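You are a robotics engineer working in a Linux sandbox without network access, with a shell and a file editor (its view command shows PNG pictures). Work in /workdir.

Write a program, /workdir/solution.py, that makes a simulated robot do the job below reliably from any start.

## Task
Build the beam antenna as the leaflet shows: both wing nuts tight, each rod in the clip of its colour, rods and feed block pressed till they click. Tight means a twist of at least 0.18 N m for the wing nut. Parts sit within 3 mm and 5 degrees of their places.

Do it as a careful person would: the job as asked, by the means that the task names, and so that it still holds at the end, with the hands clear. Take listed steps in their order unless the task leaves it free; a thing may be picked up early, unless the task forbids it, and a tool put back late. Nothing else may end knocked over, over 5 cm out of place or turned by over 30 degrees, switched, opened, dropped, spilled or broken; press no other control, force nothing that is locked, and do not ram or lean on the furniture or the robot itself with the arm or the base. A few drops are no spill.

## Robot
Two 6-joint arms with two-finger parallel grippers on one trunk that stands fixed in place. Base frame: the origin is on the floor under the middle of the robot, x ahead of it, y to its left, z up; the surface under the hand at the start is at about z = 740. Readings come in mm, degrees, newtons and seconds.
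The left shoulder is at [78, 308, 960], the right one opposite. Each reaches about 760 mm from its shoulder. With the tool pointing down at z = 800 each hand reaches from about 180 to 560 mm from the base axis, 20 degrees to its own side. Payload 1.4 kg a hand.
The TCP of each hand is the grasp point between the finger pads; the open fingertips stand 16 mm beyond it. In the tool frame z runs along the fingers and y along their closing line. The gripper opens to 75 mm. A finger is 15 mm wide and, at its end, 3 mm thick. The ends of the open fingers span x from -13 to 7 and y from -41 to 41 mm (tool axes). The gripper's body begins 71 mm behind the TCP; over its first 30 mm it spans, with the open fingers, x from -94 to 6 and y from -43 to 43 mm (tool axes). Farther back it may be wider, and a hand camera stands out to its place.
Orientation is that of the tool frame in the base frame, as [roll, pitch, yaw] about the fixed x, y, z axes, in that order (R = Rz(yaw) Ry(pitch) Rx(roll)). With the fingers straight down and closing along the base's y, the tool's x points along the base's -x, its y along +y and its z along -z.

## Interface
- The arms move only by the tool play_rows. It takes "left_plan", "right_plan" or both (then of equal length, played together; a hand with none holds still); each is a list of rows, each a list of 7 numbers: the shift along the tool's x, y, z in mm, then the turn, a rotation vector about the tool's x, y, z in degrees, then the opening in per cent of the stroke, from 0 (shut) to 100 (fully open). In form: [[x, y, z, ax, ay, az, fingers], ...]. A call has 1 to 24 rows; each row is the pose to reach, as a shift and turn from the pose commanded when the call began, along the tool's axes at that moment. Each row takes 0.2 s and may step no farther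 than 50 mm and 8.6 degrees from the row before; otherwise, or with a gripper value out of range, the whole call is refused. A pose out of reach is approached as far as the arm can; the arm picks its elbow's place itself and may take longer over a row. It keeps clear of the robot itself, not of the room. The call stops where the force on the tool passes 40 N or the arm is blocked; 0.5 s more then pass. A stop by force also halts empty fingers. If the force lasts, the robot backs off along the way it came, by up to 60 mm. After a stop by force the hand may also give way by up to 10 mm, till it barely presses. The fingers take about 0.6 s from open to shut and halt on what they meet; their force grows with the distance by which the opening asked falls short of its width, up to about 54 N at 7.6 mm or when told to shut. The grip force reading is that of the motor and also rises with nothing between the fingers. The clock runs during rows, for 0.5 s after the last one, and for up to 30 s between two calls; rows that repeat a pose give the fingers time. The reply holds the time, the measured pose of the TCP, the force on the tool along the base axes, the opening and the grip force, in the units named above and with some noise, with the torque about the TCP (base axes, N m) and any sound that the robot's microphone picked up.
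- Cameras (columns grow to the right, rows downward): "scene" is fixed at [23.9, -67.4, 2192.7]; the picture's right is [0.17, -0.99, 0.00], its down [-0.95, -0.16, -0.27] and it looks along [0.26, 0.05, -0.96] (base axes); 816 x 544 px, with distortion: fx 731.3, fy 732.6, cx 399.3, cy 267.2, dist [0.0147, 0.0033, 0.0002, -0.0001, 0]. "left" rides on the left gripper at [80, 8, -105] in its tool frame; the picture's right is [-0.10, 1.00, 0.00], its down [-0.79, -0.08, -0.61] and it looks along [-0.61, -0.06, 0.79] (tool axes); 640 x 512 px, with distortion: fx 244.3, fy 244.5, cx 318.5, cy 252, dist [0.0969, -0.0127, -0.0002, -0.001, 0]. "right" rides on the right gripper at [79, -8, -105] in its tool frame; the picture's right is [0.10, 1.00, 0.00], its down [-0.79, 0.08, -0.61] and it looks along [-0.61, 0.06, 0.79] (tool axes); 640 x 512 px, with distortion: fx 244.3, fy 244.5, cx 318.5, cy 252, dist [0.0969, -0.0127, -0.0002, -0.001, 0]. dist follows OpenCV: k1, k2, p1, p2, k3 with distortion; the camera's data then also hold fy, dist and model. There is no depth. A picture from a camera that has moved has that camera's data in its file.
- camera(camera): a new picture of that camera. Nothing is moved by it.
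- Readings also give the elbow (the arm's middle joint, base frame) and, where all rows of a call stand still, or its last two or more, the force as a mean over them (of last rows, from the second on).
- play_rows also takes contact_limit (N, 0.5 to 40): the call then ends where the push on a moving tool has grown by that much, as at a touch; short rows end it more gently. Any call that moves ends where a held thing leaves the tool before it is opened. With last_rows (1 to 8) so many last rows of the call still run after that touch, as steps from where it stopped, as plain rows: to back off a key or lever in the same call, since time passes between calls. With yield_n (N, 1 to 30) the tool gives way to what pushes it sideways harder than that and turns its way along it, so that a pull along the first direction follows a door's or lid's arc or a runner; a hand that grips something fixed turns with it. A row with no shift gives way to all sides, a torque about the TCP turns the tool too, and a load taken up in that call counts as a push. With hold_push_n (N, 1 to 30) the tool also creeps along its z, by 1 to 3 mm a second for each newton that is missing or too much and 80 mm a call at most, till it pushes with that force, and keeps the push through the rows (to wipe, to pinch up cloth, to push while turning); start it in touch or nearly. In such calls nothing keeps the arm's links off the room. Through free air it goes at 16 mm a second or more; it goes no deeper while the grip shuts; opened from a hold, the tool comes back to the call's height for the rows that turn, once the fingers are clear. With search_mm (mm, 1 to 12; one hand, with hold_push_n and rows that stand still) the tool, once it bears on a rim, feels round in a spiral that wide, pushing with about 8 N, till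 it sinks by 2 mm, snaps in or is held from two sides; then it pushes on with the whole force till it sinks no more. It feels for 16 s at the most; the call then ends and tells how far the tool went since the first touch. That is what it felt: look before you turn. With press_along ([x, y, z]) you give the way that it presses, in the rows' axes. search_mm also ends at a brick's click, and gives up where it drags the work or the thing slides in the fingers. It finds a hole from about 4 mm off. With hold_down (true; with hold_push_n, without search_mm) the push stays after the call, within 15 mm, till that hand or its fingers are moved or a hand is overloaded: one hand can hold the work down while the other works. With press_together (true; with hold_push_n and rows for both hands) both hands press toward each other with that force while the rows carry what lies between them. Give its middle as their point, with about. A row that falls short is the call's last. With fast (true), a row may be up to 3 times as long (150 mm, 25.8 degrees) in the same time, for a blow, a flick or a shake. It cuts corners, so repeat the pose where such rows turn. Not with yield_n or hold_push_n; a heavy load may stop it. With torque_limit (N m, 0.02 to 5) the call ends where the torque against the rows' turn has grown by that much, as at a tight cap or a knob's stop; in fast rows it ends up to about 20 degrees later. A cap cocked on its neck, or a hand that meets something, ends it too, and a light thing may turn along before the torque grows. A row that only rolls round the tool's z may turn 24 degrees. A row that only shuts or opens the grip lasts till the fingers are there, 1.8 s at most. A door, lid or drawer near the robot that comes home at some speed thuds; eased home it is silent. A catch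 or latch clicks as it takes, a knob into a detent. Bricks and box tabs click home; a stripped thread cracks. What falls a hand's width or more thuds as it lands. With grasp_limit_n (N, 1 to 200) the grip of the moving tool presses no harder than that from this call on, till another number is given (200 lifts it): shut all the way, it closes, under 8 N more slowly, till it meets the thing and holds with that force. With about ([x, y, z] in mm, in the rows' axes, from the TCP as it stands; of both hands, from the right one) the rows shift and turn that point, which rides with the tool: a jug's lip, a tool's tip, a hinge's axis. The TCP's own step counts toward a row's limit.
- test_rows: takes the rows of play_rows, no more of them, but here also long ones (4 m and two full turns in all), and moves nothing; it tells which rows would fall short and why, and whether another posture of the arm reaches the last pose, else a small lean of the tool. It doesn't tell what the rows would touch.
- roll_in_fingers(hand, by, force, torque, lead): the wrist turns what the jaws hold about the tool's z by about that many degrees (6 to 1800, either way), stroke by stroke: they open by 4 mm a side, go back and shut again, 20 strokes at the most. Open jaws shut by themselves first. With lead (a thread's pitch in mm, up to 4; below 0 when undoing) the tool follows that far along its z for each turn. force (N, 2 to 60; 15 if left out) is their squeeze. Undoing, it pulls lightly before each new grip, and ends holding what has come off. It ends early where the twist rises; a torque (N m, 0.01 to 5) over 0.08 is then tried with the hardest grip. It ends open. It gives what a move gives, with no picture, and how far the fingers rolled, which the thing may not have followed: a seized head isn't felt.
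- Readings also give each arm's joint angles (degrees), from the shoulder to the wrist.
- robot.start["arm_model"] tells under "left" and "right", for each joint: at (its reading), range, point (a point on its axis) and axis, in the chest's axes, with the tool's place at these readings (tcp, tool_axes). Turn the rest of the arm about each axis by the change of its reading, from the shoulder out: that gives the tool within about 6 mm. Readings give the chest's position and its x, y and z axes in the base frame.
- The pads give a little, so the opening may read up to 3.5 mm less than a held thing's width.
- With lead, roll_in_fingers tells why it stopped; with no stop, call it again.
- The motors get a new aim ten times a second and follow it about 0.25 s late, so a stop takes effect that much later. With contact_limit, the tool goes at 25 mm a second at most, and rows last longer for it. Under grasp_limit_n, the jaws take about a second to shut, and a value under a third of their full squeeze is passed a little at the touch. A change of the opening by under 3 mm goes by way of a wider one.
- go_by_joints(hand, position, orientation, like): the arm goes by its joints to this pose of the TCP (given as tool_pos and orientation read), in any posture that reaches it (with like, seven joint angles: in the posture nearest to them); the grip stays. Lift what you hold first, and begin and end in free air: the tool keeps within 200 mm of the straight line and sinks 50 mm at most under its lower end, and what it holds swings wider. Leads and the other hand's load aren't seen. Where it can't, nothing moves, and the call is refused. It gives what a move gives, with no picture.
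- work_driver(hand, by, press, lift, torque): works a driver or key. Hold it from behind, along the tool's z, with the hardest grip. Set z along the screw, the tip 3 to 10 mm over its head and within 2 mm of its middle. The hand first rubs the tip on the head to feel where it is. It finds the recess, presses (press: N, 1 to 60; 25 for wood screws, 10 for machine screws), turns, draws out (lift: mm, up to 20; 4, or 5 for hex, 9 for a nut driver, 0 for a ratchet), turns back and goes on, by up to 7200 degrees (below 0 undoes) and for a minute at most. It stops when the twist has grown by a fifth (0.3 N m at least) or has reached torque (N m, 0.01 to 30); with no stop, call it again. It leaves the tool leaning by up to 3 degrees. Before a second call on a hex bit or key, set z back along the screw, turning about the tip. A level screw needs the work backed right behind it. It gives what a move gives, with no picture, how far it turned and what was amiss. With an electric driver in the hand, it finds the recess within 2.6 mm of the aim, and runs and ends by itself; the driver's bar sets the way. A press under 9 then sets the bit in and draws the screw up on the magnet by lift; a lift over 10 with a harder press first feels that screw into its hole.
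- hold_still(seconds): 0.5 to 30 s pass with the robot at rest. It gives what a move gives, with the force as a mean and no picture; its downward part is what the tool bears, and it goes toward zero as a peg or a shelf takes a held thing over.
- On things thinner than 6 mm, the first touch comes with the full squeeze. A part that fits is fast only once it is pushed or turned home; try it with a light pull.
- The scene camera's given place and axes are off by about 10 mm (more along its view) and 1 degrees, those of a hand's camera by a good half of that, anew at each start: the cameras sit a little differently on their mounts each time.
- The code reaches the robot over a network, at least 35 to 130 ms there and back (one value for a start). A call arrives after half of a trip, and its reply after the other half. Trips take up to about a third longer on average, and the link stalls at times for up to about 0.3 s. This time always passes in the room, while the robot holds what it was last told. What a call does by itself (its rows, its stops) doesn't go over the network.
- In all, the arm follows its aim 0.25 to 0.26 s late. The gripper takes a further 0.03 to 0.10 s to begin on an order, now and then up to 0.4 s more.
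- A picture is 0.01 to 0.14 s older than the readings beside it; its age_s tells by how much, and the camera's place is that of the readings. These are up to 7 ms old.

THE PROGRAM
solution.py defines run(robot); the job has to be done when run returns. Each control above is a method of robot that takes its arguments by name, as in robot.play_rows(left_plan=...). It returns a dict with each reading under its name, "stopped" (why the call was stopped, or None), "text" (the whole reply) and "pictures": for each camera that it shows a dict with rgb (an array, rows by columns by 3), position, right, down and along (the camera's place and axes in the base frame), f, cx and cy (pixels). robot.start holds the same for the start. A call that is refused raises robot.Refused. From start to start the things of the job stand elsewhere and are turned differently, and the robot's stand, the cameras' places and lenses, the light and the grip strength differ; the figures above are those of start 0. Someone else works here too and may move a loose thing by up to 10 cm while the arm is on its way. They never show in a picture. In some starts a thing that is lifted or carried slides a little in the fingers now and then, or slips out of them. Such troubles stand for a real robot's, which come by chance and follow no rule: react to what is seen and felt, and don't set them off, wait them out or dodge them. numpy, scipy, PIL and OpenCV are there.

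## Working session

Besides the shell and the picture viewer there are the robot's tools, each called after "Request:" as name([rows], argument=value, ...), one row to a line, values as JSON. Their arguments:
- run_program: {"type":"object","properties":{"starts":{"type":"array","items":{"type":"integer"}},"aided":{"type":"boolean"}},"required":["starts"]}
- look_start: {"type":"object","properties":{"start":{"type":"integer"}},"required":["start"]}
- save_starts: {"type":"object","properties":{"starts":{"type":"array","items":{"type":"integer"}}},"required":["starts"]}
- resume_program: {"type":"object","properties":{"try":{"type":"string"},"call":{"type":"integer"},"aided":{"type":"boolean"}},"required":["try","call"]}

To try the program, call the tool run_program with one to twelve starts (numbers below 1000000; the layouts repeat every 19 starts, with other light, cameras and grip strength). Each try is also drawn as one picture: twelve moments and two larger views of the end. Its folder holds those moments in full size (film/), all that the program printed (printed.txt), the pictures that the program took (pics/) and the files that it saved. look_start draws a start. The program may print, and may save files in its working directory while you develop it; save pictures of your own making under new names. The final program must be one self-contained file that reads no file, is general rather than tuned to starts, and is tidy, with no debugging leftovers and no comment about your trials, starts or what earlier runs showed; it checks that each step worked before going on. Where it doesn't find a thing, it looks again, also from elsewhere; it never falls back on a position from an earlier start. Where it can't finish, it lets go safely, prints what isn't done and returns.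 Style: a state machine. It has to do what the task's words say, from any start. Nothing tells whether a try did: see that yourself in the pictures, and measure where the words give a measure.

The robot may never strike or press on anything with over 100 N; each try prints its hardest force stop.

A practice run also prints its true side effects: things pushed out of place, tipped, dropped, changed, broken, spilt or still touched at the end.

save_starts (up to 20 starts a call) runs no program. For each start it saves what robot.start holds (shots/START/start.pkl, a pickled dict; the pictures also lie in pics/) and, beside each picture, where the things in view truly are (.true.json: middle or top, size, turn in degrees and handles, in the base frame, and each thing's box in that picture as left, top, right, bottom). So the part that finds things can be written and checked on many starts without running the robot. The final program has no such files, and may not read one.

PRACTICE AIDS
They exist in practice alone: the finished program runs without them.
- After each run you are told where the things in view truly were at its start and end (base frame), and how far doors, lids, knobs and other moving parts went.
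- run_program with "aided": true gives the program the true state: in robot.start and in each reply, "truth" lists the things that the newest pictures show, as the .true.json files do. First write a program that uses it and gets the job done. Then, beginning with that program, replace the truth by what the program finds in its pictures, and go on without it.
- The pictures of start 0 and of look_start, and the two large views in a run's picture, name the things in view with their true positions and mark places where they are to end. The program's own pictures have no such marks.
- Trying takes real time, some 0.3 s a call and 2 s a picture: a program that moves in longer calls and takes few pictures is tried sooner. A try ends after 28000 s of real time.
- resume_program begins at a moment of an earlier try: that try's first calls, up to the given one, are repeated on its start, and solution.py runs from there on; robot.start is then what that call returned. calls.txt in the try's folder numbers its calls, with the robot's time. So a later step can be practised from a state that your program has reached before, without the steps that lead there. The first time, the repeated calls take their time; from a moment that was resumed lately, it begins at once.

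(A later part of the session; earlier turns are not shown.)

View /workdir/v/m0.png

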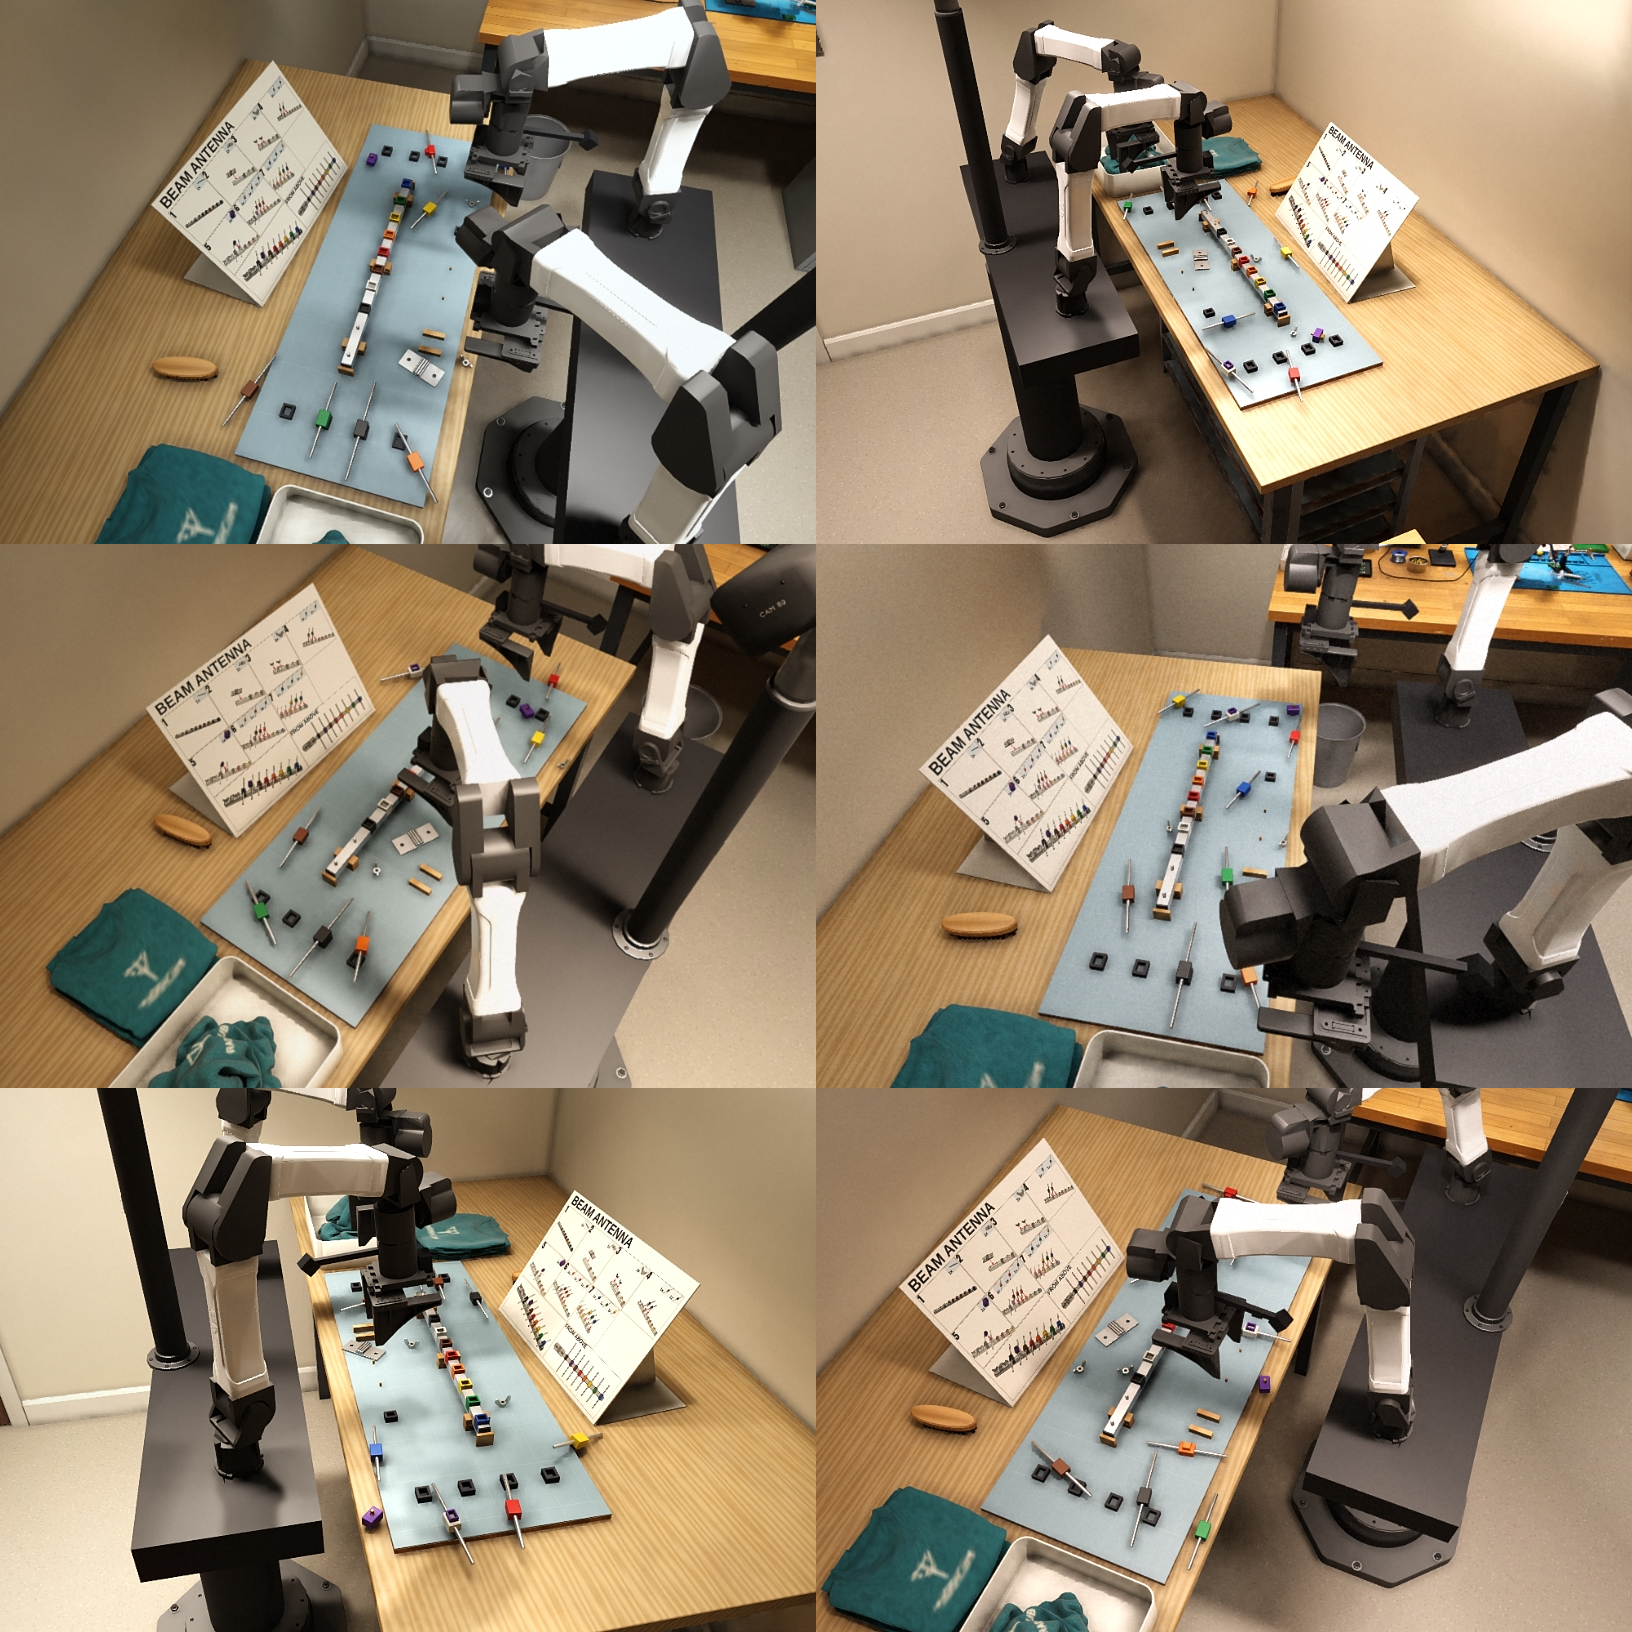

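View /workdir/v/m6.png

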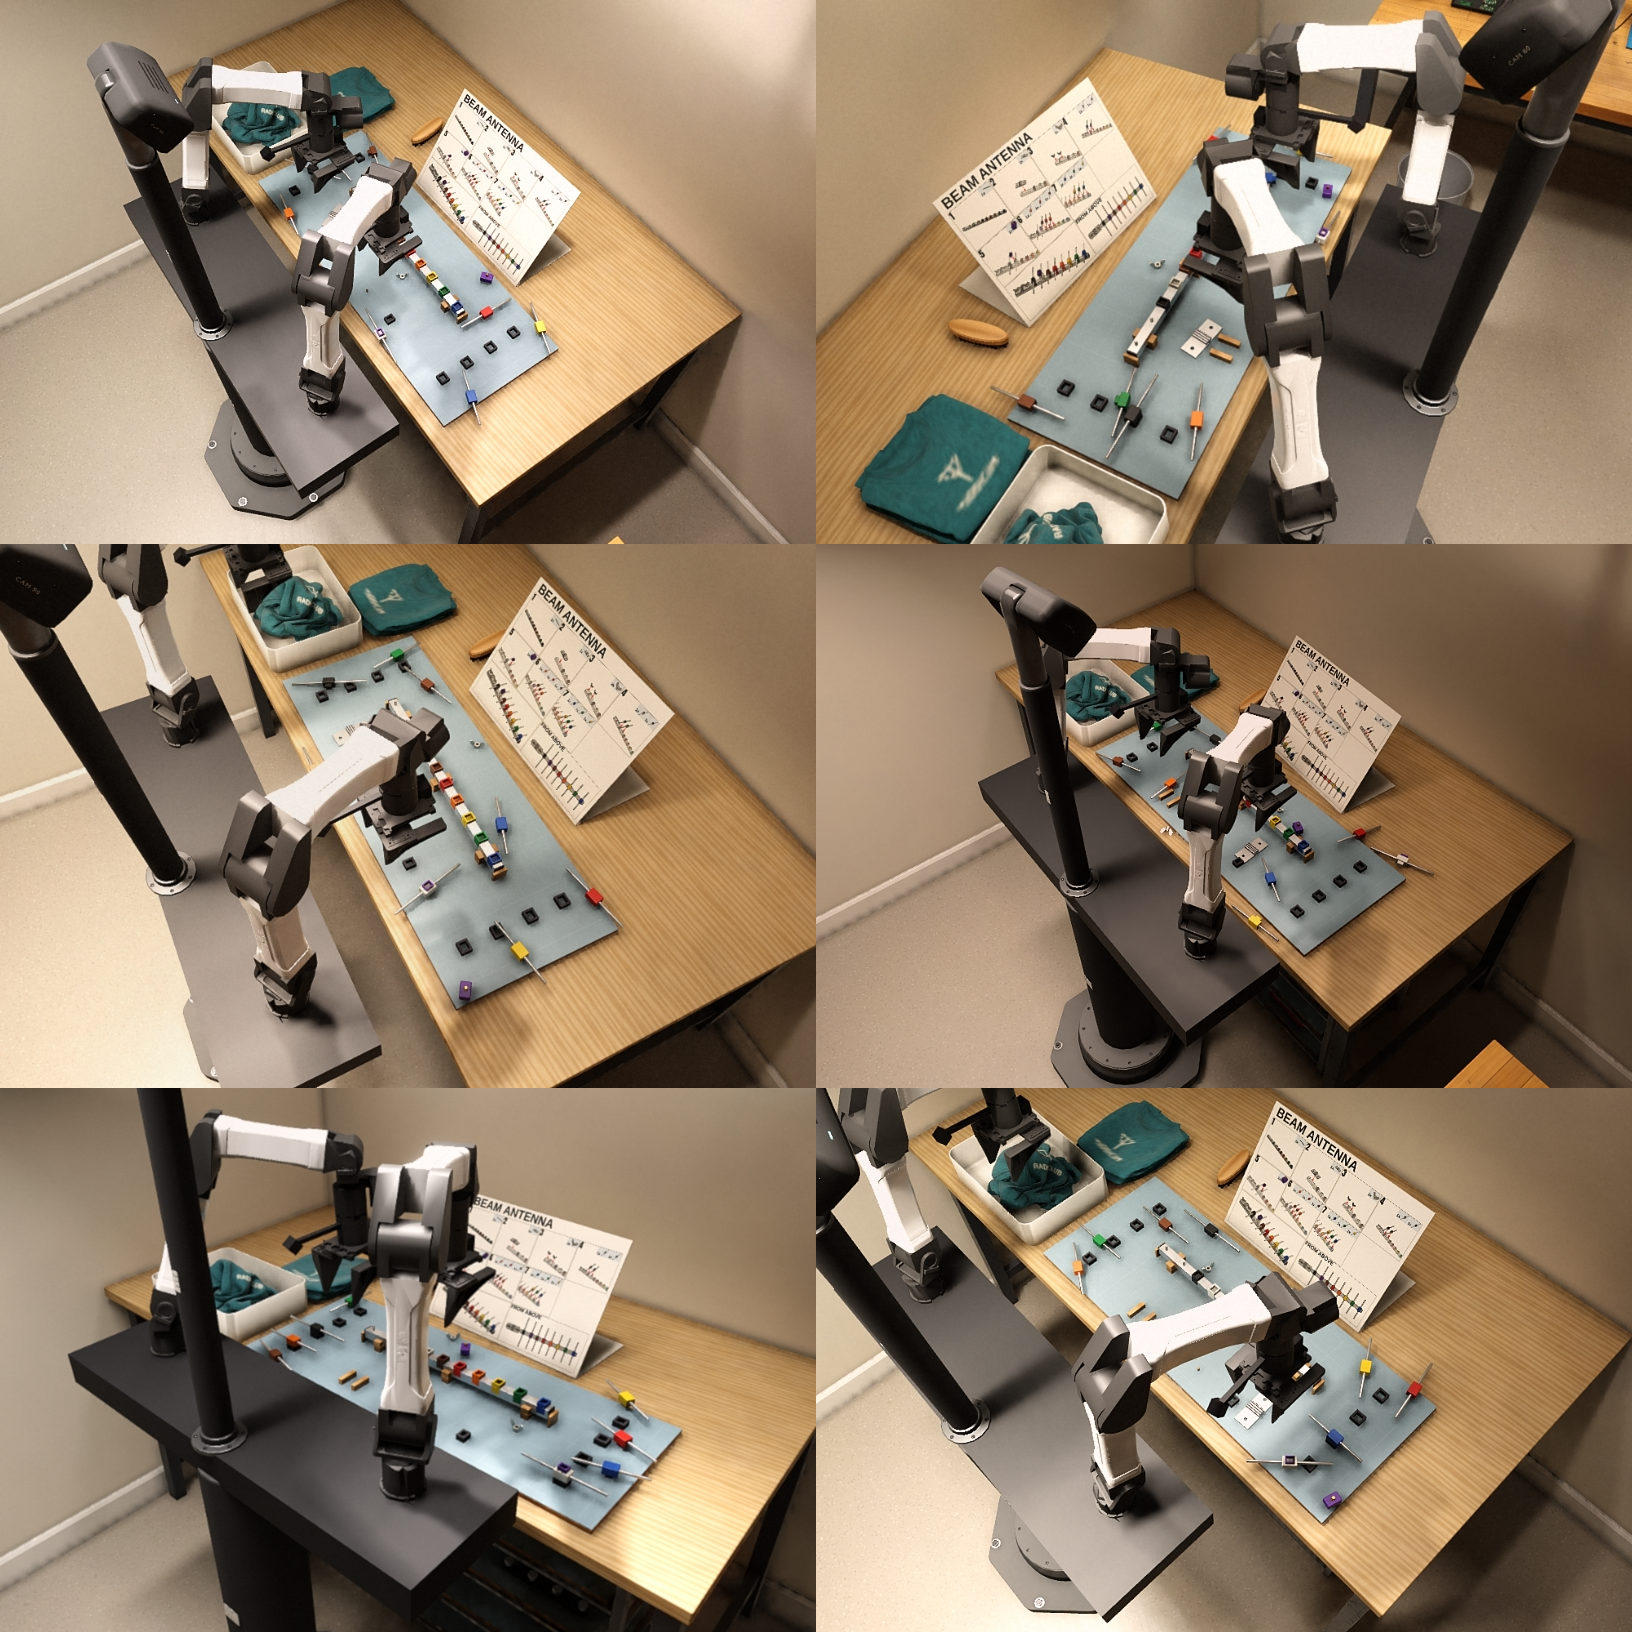

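View /workdir/v/m12.png

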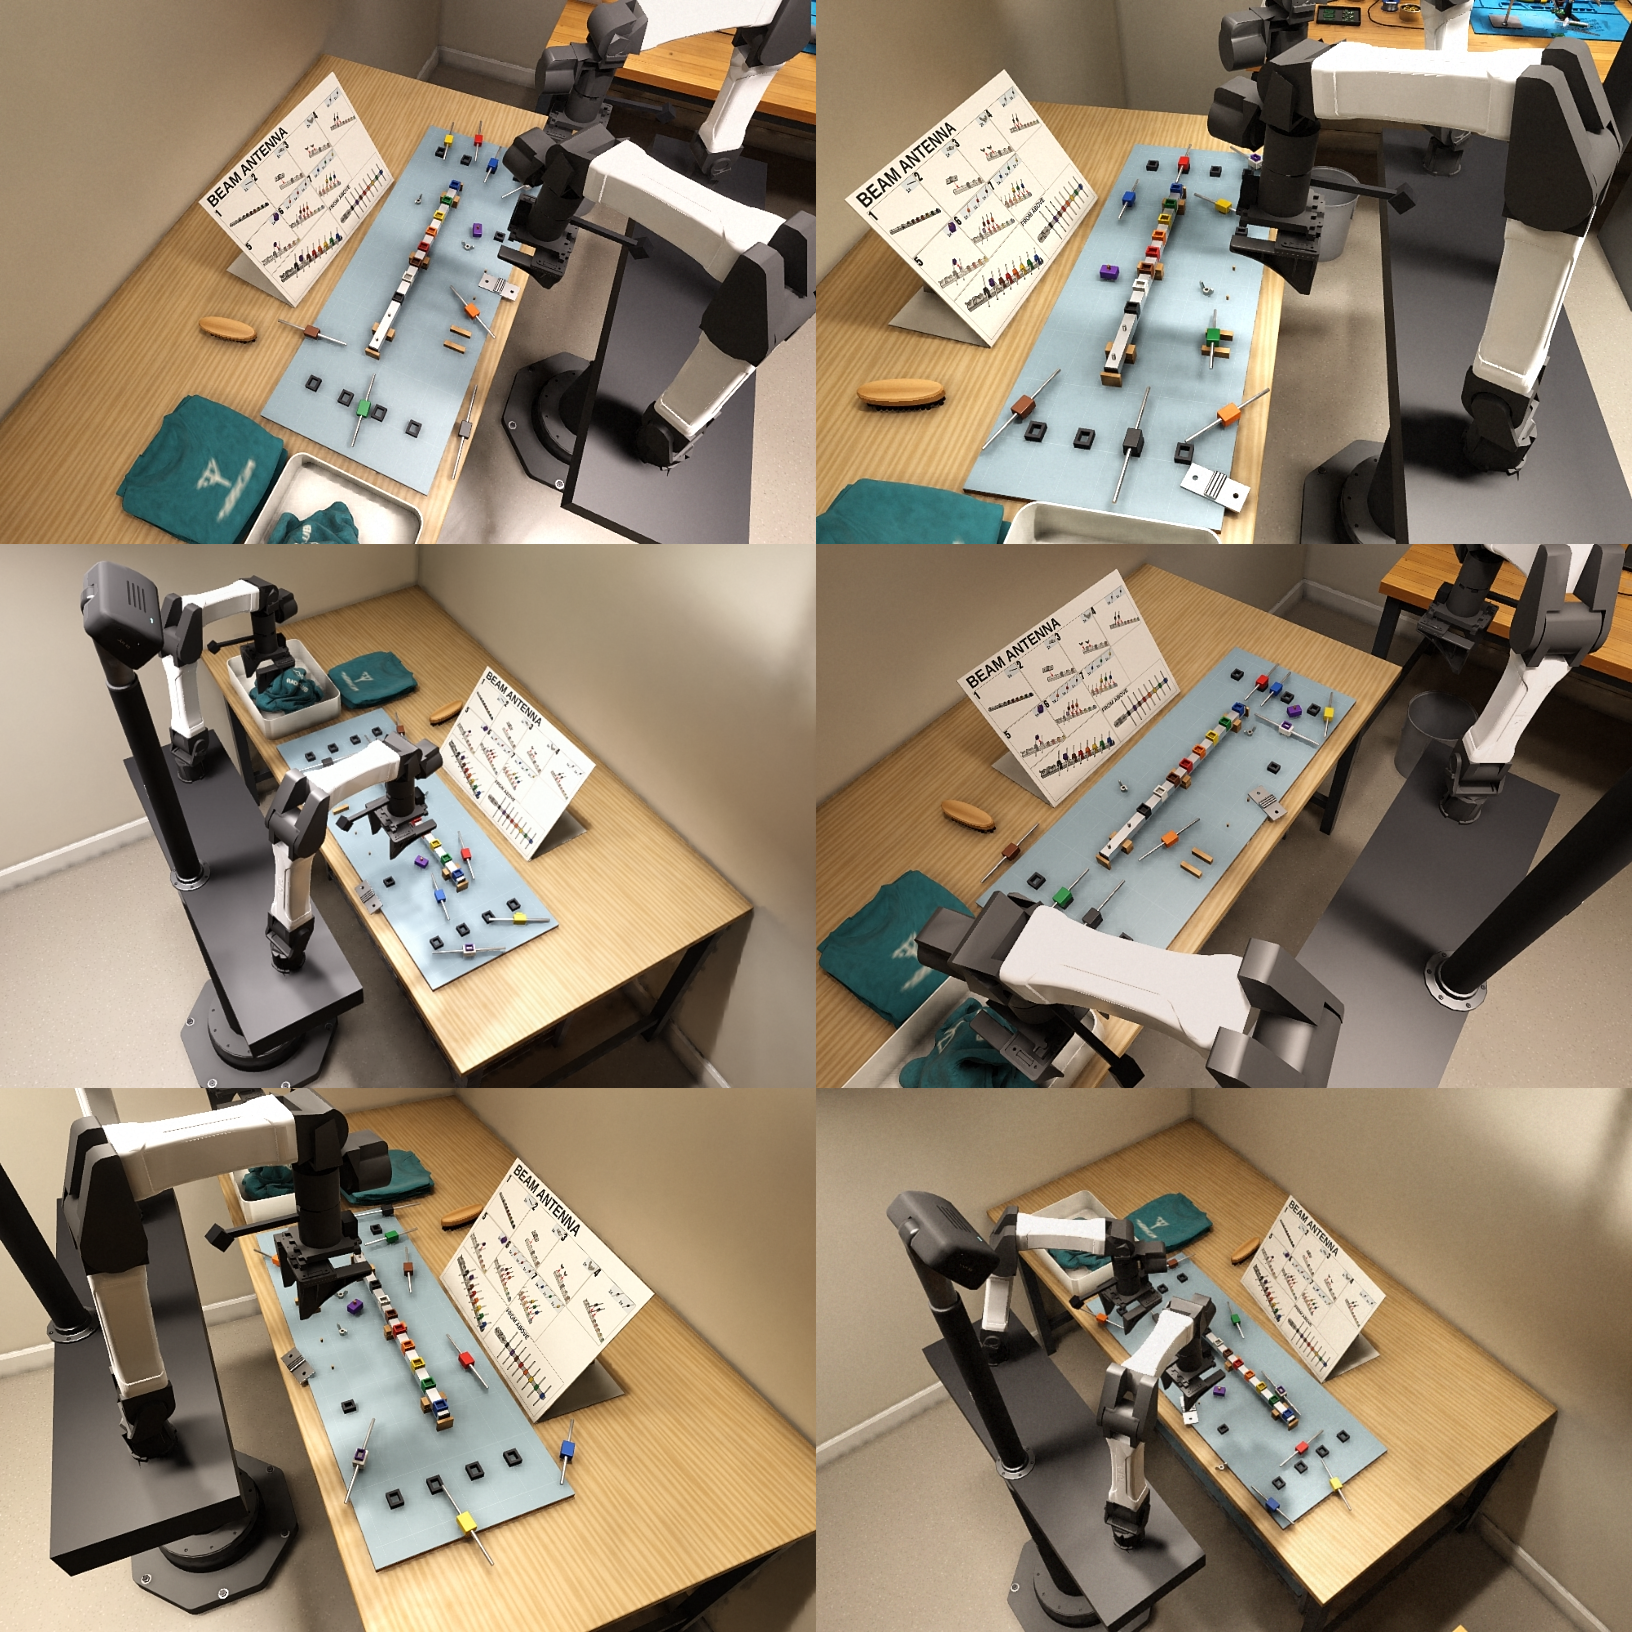

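Request:
look_start(start=20)

```text
t: 0.0
left_tool_pos: [291.4, 415.5, 986.7]
left_orientation: [179.6, -0.3, -180.0]
left_wrist_force: [0.4, 0.1, 0.1]
left_torque: [-0.04, -0.02, -0.02]
left_grip_width: 74.9
left_finger_force: 0.0
left_joint angles: [-22.5, 5.8, 0.0, 97.0, 77.4, 90.5, -22.5]
left_elbow: [103.2, 317.9, 1223.0]
right_tool_pos: [224.3, -500.4, 987.0]
right_orientation: [-179.3, -0.1, 179.8]
right_wrist_force: [-0.8, 0.0, 0.7]
right_torque: [-0.03, 0.02, 0.0]
right_grip_width: 74.9
right_finger_force: 0.1
right_joint angles: [-43.5, 3.3, 0.0, 99.6, 76.6, 90.5, -43.4]
right_elbow: [84.8, -324.1, 1224.0]
chest position: [0.2, -0.1, 959.9]
chest axes: [[1.0, -0.0004, 0.0], [0.0004, 1.0, 0.0], [0.0, 0.0, 1.0]]
pictures: runs/002_start20/pics/000_scene.png, runs/002_start20/pics/000_right.png, runs/002_start20/pics/000_left.png
```

Request:
save_starts(starts=[19,20,21,22,23,24,25,26,27,28,29,30,31,32,33,34,35,36,37])

```text
shots/19: start.pkl, pics/000_scene.true.json, pics/000_right.true.json, pics/000_left.true.json
shots/20: start.pkl, pics/000_scene.true.json, pics/000_right.true.json, pics/000_left.true.json
shots/21: start.pkl, pics/000_scene.true.json, pics/000_right.true.json, pics/000_left.true.json
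shots/22: start.pkl, pics/000_scene.true.json, pics/000_right.true.json, pics/000_left.true.json
shots/23: start.pkl, pics/000_scene.true.json, pics/000_right.true.json, pics/000_left.true.json
shots/24: start.pkl, pics/000_scene.true.json, pics/000_right.true.json, pics/000_left.true.json
shots/25: start.pkl, pics/000_scene.true.json, pics/000_right.true.json, pics/000_left.true.json
shots/26: start.pkl, pics/000_scene.true.json, pics/000_right.true.json, pics/000_left.true.json
shots/27: start.pkl, pics/000_scene.true.json, pics/000_right.true.json, pics/000_left.true.json
shots/28: start.pkl, pics/000_scene.true.json, pics/000_right.true.json, pics/000_left.true.json
shots/29: start.pkl, pics/000_scene.true.json, pics/000_right.true.json, pics/000_left.true.json
shots/30: start.pkl, pics/000_scene.true.json, pics/000_right.true.json, pics/000_left.true.json
shots/31: start.pkl, pics/000_scene.true.json, pics/000_right.true.json, pics/000_left.true.json
shots/32: start.pkl, pics/000_scene.true.json, pics/000_right.true.json, pics/000_left.true.json
shots/33: start.pkl, pics/000_scene.true.json, pics/000_right.true.json, pics/000_left.true.json
shots/34: start.pkl, pics/000_scene.true.json, pics/000_right.true.json, pics/000_left.true.json
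shots/35: start.pkl, pics/000_scene.true.json, pics/000_right.true.json, pics/000_left.true.json
shots/36: start.pkl, pics/000_scene.true.json, pics/000_right.true.json, pics/000_left.true.json
shots/37: start.pkl, pics/000_scene.true.json, pics/000_right.true.json, pics/000_left.true.json
```

View /workdir/runs/002_start20/pics/000_scene.png

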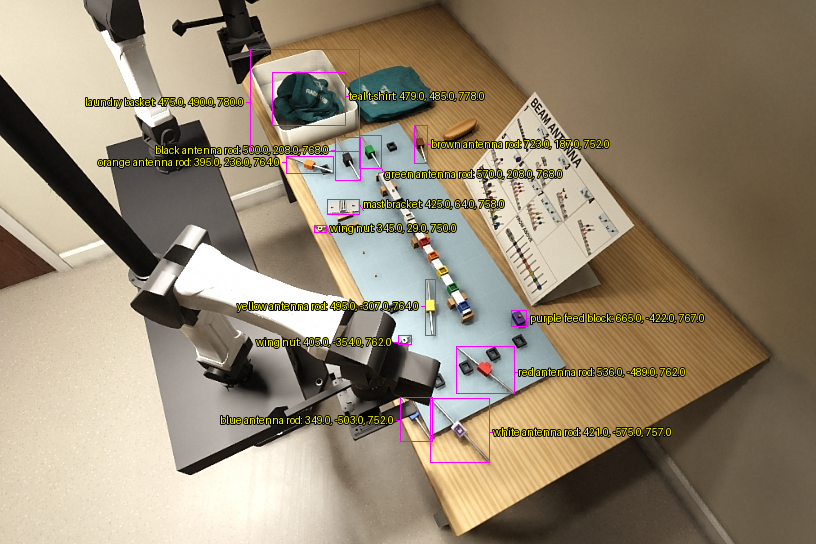

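```bash
cd /workdir; mkdir -p dev; cat > dev/base.py <<'E'
import numpy as np, cv2, pickle, os, time
from scipy.spatial.transform import Rotation as Rot
def Rm(rpy): return Rot.from_euler('xyz',rpy,degrees=True).as_matrix()
def rv(v): return Rot.from_rotvec(np.radians(v)).as_matrix()
def lg(R): return np.degrees(Rot.from_matrix(R).as_rotvec())
DOWN=np.diag([-1.,1,-1])
def ori(yaw=0,tilt=0,side=0):
    return rv([0,0,yaw])@rv([0,-tilt,0])@rv([side,0,0])@DOWN
class Bot:
    def __init__(s,robot):
        s.r=robot; s.last=robot.start; s.log=[]
        s.cmd={h:(np.array(s.last[h+'_tool_pos']),Rm(s.last[h+'_orientation'])) for h in('left','right')}
        s.grip={'left':100,'right':100}
    def pose(s,h): return np.array(s.last[h+'_tool_pos']),Rm(s.last[h+'_orientation'])
    def keep(s,name,r):
        s.last=r; s.log.append((name,{k:v for k,v in r.items()})); return r
    def go(s,h,p,R,g=None,step=40,ang=8,hold=1,**kw):
        p=np.array(p,float)
        if g is not None: s.grip[h]=g
        while True:
            p0,R0=s.cmd[h]
            d=R0.T@(p-p0); w=lg(R0.T@R)
            n=max(1,int(np.ceil(max(np.linalg.norm(d)/step,np.linalg.norm(w)/ang))))
            m=min(n,24-hold)
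            rows=[[*(d*(i+1)/n),*(w*(i+1)/n),s.grip[h]] for i in range(m)]
            rows+= [rows[-1]]*hold
            r=s.keep('go',s.r.play_rows(**{h+'_plan':[[float(x) for x in q] for q in rows]},**kw))
            s.cmd[h]=(p0+R0@d*m/n,R0@rv(w*m/n))
            if m==n or r['stopped']: break
        pp,RR=s.pose(h)
        print(h,'t',r['t'],'cmd',p.round(1),'err',(pp-p).round(1),lg(RR@R.T).round(1),'F',r[h+'_wrist_force'],'w',r[h+'_grip_width'],r['stopped'],list(r.get('pictures',{})))
        return r
    def pic(s,c):
        r=s.r.camera(camera=c); s.log.append(('pic',dict(r))); return r
    def save(s,n='log.pkl'): pickle.dump(s.log,open(n,'wb'))
E
cat > solution.py <<'E'
import sys,os,time
print(os.getcwd(), os.listdir('.'), os.path.exists('/workdir/dev'), os.cpu_count())
sys.path.insert(0,'/workdir/dev')
from base import *
def run(robot):
    print([a for a in dir(robot) if not a.startswith('_')])
    print(robot.start.get('truth'))
    b=Bot(robot)
    t=time.time()
    r=b.go('left',[400,200,860],ori(0,0))
    print(time.time()-t,r.keys()); print(r['text'])
    t=time.time(); r=b.pic('left'); print(time.time()-t, r.keys()); print(r['text'])
    r=robot.test_rows(left_plan=[[-300,0,0,0,0,0,100]]); print(r)
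    b.go('left',[460,160,830],ori(0,0)); b.pic('left')
    b.go('left',[460,160,830],ori(0,30)); b.pic('left')
    b.go('left',[460,60,830],ori(0,30)); b.pic('left')
    b.go('left',[460,60,830],ori(0,30),g=0,hold=5); b.pic('left')
    b.save()
E
```

```text
(no output)
```

Request:
run_program(starts=[0], aided=true)

```text
start 0: the program ran to its end; ended at 9 s after 11 calls; force stops 0; side effects: none; picture: runs/004_start0/film.png
truly, at the start (base frame, mm): mast bracket middle [349.0, -61.0, 758.0], turned 78.0 degrees; black antenna rod middle [350.0, 131.0, 768.0], turned 112.0 degrees; white antenna rod middle [565.0, -177.0, 768.0], turned 167.0 degrees; brown antenna rod middle [536.0, 197.0, 764.0], turned 5.0 degrees; red antenna rod middle [492.0, -386.0, 764.0], turned -18.0 degrees; orange antenna rod middle [305.0, 249.0, 764.0], turned 140.0 degrees; yellow antenna rod middle [593.0, -388.0, 764.0], turned 168.0 degrees; green antenna rod middle [547.0, 352.0, 764.0], turned -104.0 degrees; blue antenna rod middle [382.0, -430.0, 764.0], turned -177.0 degrees; purple feed block middle [369.0, -215.0, 767.0], turned 140.0 degrees; wing nut middle [532.0, 28.0, 762.0], turned 104.0 degrees; wing nut middle [389.0, -168.0, 762.0], turned 59.0 degrees; teal t-shirt middle [379.0, 585.0, 778.0], its own corners (two of the hem, then the upper outer ends) [[388.0, 707.0, 746.0], [369.0, 559.0, 745.0], [436.0, 579.0, 745.0], [403.0, 623.0, 750.0]], the middle of its top edge [405.0, 628.0, 770.0], 18% lying open; laundry basket middle [375.0, 590.0, 780.0], turned -90.0 degrees; antenna boom middle [460.0, -30.0, 782.0], turned -90.0 degrees; beam antenna work board middle [435.0, -30.0, 759.0], turned -90.0 degrees
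truly, at the end (base frame, mm): mast bracket middle [349.0, -61.0, 758.0], turned 78.0 degrees; black antenna rod middle [350.0, 131.0, 768.0], turned 112.0 degrees; white antenna rod middle [565.0, -177.0, 768.0], turned 167.0 degrees; brown antenna rod middle [536.0, 197.0, 764.0], turned 5.0 degrees; red antenna rod middle [492.0, -386.0, 764.0], turned -18.0 degrees; orange antenna rod middle [305.0, 249.0, 764.0], turned 140.0 degrees; yellow antenna rod middle [593.0, -388.0, 764.0], turned 168.0 degrees; green antenna rod middle [547.0, 352.0, 764.0], turned -104.0 degrees; blue antenna rod middle [382.0, -430.0, 764.0], turned -177.0 degrees; purple feed block middle [369.0, -215.0, 767.0], turned 140.0 degrees; wing nut middle [532.0, 28.0, 762.0], turned 104.0 degrees; wing nut middle [389.0, -168.0, 762.0], turned 59.0 degrees; antenna boom middle [460.0, -30.0, 782.0], turned -90.0 degrees; beam antenna work board middle [435.0, -30.0, 759.0], turned -90.0 degrees; beam antenna leaflet middle [750.0, 3.0, 873.0], turned -89.0 degrees; clothes brush middle [755.0, 280.0, 757.0], turned -170.0 degrees
'centre': [536.0, 197.0, 764.0], 'size': [20.0, 154.0, 24.0], 'yaw': 5.0, 'tilt': 0, 'foot_top_z': [752.0, 776.0]}, {'name': 'red antenna rod', 'centre': [492.0, -386.0, 764.0], 'size': [20.0, 150.0, 24.0], 'yaw': -18.0, 'tilt': 0, 'foot_top_z': [752.0, 776.0]}, {'name': 'orange antenna rod', 'centre': [305.0, 249.0, 764.0], 'size': [20.0, 146.0, 24.0], 'yaw': 140.0, 'tilt': 0, 'foot_top_z': [752.0, 776.0]}, {'name': 'yellow antenna rod', 'centre': [593.0, -388.0, 764.0], 'size': [20.0, 142.0, 24.0], 'yaw': 168.0, 'tilt': 0, 'foot_top_z': [752.0, 776.0]}, {'name': 'green antenna rod', 'centre': [547.0, 352.0, 764.0], 'size': [20.0, 138.0, 24.0], 'yaw': -104.0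, 'tilt': 0, 'foot_top_z': [752.0, 776.0]}, {'name': 'blue antenna rod', 'centre': [382.0, -430.0, 764.0], 'size': [20.0, 134.0, 24.0], 'yaw': -177.0, 'tilt': 0, 'foot_top_z': [752.0, 776.0]}, {'name': 'purple feed block', 'centre': [369.0, -215.0, 767.0], 'size': [20.0, 30.0, 31.0], 'yaw': 140.0, 'tilt': 0, 'foot_top_z': [752.0, 783.0]}, {'name': 'wing nut', 'centre': [532.0, 28.0, 762.0], 'size': [32.0, 12.0, 20.0], 'yaw': 104.0, 'tilt': 0, 'foot_top_z': [752.0, 772.0]}, {'name': 'wing nut', 'centre': [389.0, -168.0, 762.0], 'size': [32.0, 12.0, 20.0], 'yaw': 59.0, 'tilt': 0, 'foot_top_z': [752.0, 772.0]}, {'name': 'antenna boom', 'centre': [460.0, -30.0, 782.0], 'size': [470.0, 21.0, 31.0], 'yaw': -90.0, 'tilt': 0, 'foot_top_z': [766.0, 797.0]}, {'name': 'beam antenna work board', 'centre': [435.0, -30.0, 759.0], 'size': [860.0, 340.0, 38.0], 'yaw': -90.0, 'tilt': 0, 'foot_top_z': [740.0, 778.0]}, {'name': 'clothes brush', 'centre': [755.0, 280.0, 757.0], 'size': [124.0, 40.0, 34.0], 'yaw': -170.0, 'tilt': 0, 'foot_top_z': [740.0, 774.0]}, {'name': 'teal t-shirt', 'centre': [379.0, 585.0, 778.0], 'corners': [[392.0, 469.0, 757.0], [478.0, 526.0, 756.0], [388.0, 707.0, 746.0], [279.0, 642.0, 746.0]], 'top_z': 869.0, 'own_corners': [[388.0, 707.0, 746.0], [369.0, 559.0, 745.0], [436.0, 579.0, 745.0], [403.0, 623.0, 750.0]], 'lies_open': 0.18, 'neck': [405.0, 628.0, 770.0]}], 'pictures': {}}
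left t 3.5 cmd [460. 160. 830.] err [ 2.1 -0.3  1.6] [-0.4 -0.6  0.1] F [-2.4, 0.1, -1.1] w 75.0 None []
left t 5.1 cmd [460. 160. 830.] err [-0.3  0.6 -5.1] [-0.1  1.   0.1] F [1.3, -0.6, -1.0] w 75.0 None []
left t 6.5 cmd [460.  60. 830.] err [-1.6 -2.7  2.9] [-0.6 -0.2 -0.4] F [-1.5, 0.5, -0.4] w 75.0 None []
left t 8.7 cmd [460.  60. 830.] err [-1.3 -2.7  3.1] [-0.5 -0.3 -0.2] F [-0.4, 0.5, 0.8] w 0.0 None []
```

```bash
cd /workdir; ls -R runs/004_start0; cut -c1-700 runs/004_start0/printed.txt; cat runs/004_start0/calls.txt; ls
```

```text
runs/004_start0:
calls.txt
film
film.png
log.pkl
pics
printed.txt
solution.py

runs/004_start0/film:
00_0s.png
01_0s.png
02_0s.png
03_5s.png
04_5s.png
05_5s.png
06_5s.png
07_5s.png
08_5s.png
09_9s.png
10_9s.png
11_9s.png

runs/004_start0/pics:
000_left.json
000_left.png
000_right.json
000_right.png
000_scene.json
000_scene.png
002_left.json
002_left.png
005_left.json
005_left.png
008_left.json
008_left.png
010_left.json
010_left.png
012_left.json
012_left.png
/workdir/runs/004_start0 ['.link', 'solution.py', 'printed.txt', 'pics'] True 2
['Refused', 'start']
[{'name': 'mast bracket', 'centre': [349.0, -61.0, 758.0], 'size': [84.0, 36.0, 12.0], 'yaw': 78.0, 'tilt': 0, 'foot_top_z': [752.0, 764.0]}, {'name': 'black antenna rod', 'centre': [350.0, 131.0, 768.0], 'size': [20.0, 176.0, 24.0], 'yaw': 112.0, 'tilt': 12, 'foot_top_z': [738.0, 797.0]}, {'name': 'white antenna rod', 'centre': [565.0, -177.0, 768.0], 'size': [20.0, 164.0, 32.0], 'yaw': 167.0, 'tilt': 0, 'foot_top_z': [752.0, 784.0]}, {'name': 'brown antenna rod', 'centre': [536.0, 197.0, 764.0], 'size': [20.0, 154.0, 24.0], 'yaw': 5.0, 'tilt': 0, 'foot_top_z': [752.0, 776.0]}, {'name': 'red antenna rod', 'centre': [492.0, -386.0, 764.0], 'size': [20.0, 150.0, 24.0], 'yaw':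 -18.0, 'tilt': 0
left t 2.2 cmd [400. 200. 860.] err [-1.3  0.6 -1.1] [-0.1  0.2  0.1] F [-1.4, 0.2, -0.4] w 75.0 None []
1.751612663269043 dict_keys(['stopped', 'text', 't', 'left_tool_pos', 'left_orientation', 'left_wrist_force', 'left_torque', 'left_grip_width', 'left_finger_force', 'left_joint angles', 'left_elbow', 'right_tool_pos', 'right_orientation', 'right_wrist_force', 'right_torque', 'right_grip_width', 'right_finger_force', 'right_joint angles', 'right_elbow', "left joints allow a turn about the tool's z of", 'chest position', 'chest axes', 'truth', 'pictures'])
t: 2.2
left_tool_pos: [398.7, 200.6, 858.9]
left_orientation: [-179.9, -0.2, -179.9]
left_wrist_force: [-1.4, 0.2, -0.4]
left_torque: [-0.03, -0.02, -0.04]
left_grip_width: 75.0
left_finger_force: 0.0
left_joint angles: [14.5, 31.7, 0.0, 91.8, 56.6, 89.8, 14.6]
left_elbow: [214.0, 259.9, 1185.1]
right_tool_pos: [334.0, -210.9, 988.5]
right_orientation: [179.5, 0.3, 179.9]
right_wrist_force: [0.6, 0.6, -0.1]
right_torque: [0.04, 0.01, 0.04]
right_grip_width: 75.0
right_finger_force: 0.0
right_joint angles: [15.5, 12.4, 0.0, 88.8, 78.3, 89.6, 15.5]
right_elbow: [134.0, -280.0, 1218.0]
left joints allow a turn about the tool's z of: [140.0, -100.0]
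chest position: [-0.1, 0.0, 959.9]
chest axes: [[1.0, 0.0, 0.0], [0.0, 1.0, 0.0], [0.0, 0.0, 1.0]]
1.4729244709014893 dict_keys(['stopped', 'text', 'taken', 'truth', 'pictures'])
taken
{'stopped': None, 'text': 'left hand would fall short: row 1 (row 1: joint 4 at its end (1 is at the shoulder); short by 175.0 mm and 0.0 degrees; no clear posture reaches the last pose from here)', 'left hand would fall short': 'row 1 (row 1: joint 4 at its end (1 is at the shoulder); short by 175.0 mm and 0.0 degrees; no clear posture reaches the last pose from here)', 'truth': [{'name': 'mast bracket', 'centre': [349.0, -61.0, 758.0], 'size': [84.0, 36.0, 12.0], 'yaw': 78.0, 'tilt': 0, 'foot_top_z': [752.0, 764.0]}, {'name': 'black antenna rod', 'centre': [350.0, 131.0, 768.0], 'size': [20.0, 176.0, 24.0], 'yaw': 112.0, 'tilt': 12, 'foot_top_z': [738.0, 797.0]}, {'name': 'white antenna ro
left t 3.5 cmd [460. 160. 830.] err [ 2.1 -0.3  1.6] [-0.4 -0.6  0.1] F [-2.4, 0.1, -1.1] w 75.0 None []
left t 5.1 cmd [460. 160. 830.] err [-0.3  0.6 -5.1] [-0.1  1.   0.1] F [1.3, -0.6, -1.0] w 75.0 None []
left t 6.5 cmd [460.  60. 830.] err [-1.6 -2.7  2.9] [-0.6 -0.2 -0.4] F [-1.5, 0.5, -0.4] w 75.0 None []
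left t 8.7 cmd [460.  60. 830.] err [-1.3 -2.7  3.1] [-0.5 -0.3 -0.2] F [-0.4, 0.5, 0.8] w 0.0 None []
1 2.2 s play_rows
2 2.2 s camera
3 2.3 s test_rows
4 3.5 s play_rows
5 3.5 s camera
6 5.1 s play_rows
7 5.1 s camera
8 6.5 s play_rows
9 6.5 s camera
10 8.7 s play_rows
11 8.7 s camera
dev
pics
runs
shots
solution.py
start0
v
```

```bash
cd /workdir; cat > dev/mont.py <<'E'
import sys,cv2,numpy as np
def mont(ims,cols,out,scale=1.0):
    ims=[cv2.imread(i) if isinstance(i,str) else i for i in ims]
    h=max(i.shape[0] for i in ims); w=max(i.shape[1] for i in ims)
    ims=[np.pad(i,((0,h-i.shape[0]),(0,w-i.shape[1]),(0,0))) for i in ims]
    while len(ims)%cols: ims.append(ims[0]*0)
    m=np.vstack([np.hstack(ims[j:j+cols]) for j in range(0,len(ims),cols)])
    if scale!=1: m=cv2.resize(m,None,fx=scale,fy=scale,interpolation=cv2.INTER_CUBIC if scale>1 else cv2.INTER_AREA)
    cv2.imwrite(out,m)
if __name__=='__main__':
    mont(sys.argv[4:],int(sys.argv[2]),sys.argv[1],float(sys.argv[3]))
E
python3 dev/mont.py v/a.png 2 1.2 runs/004_start0/pics/{005,008,010,012}_left.png
```

```text
(no output)
```

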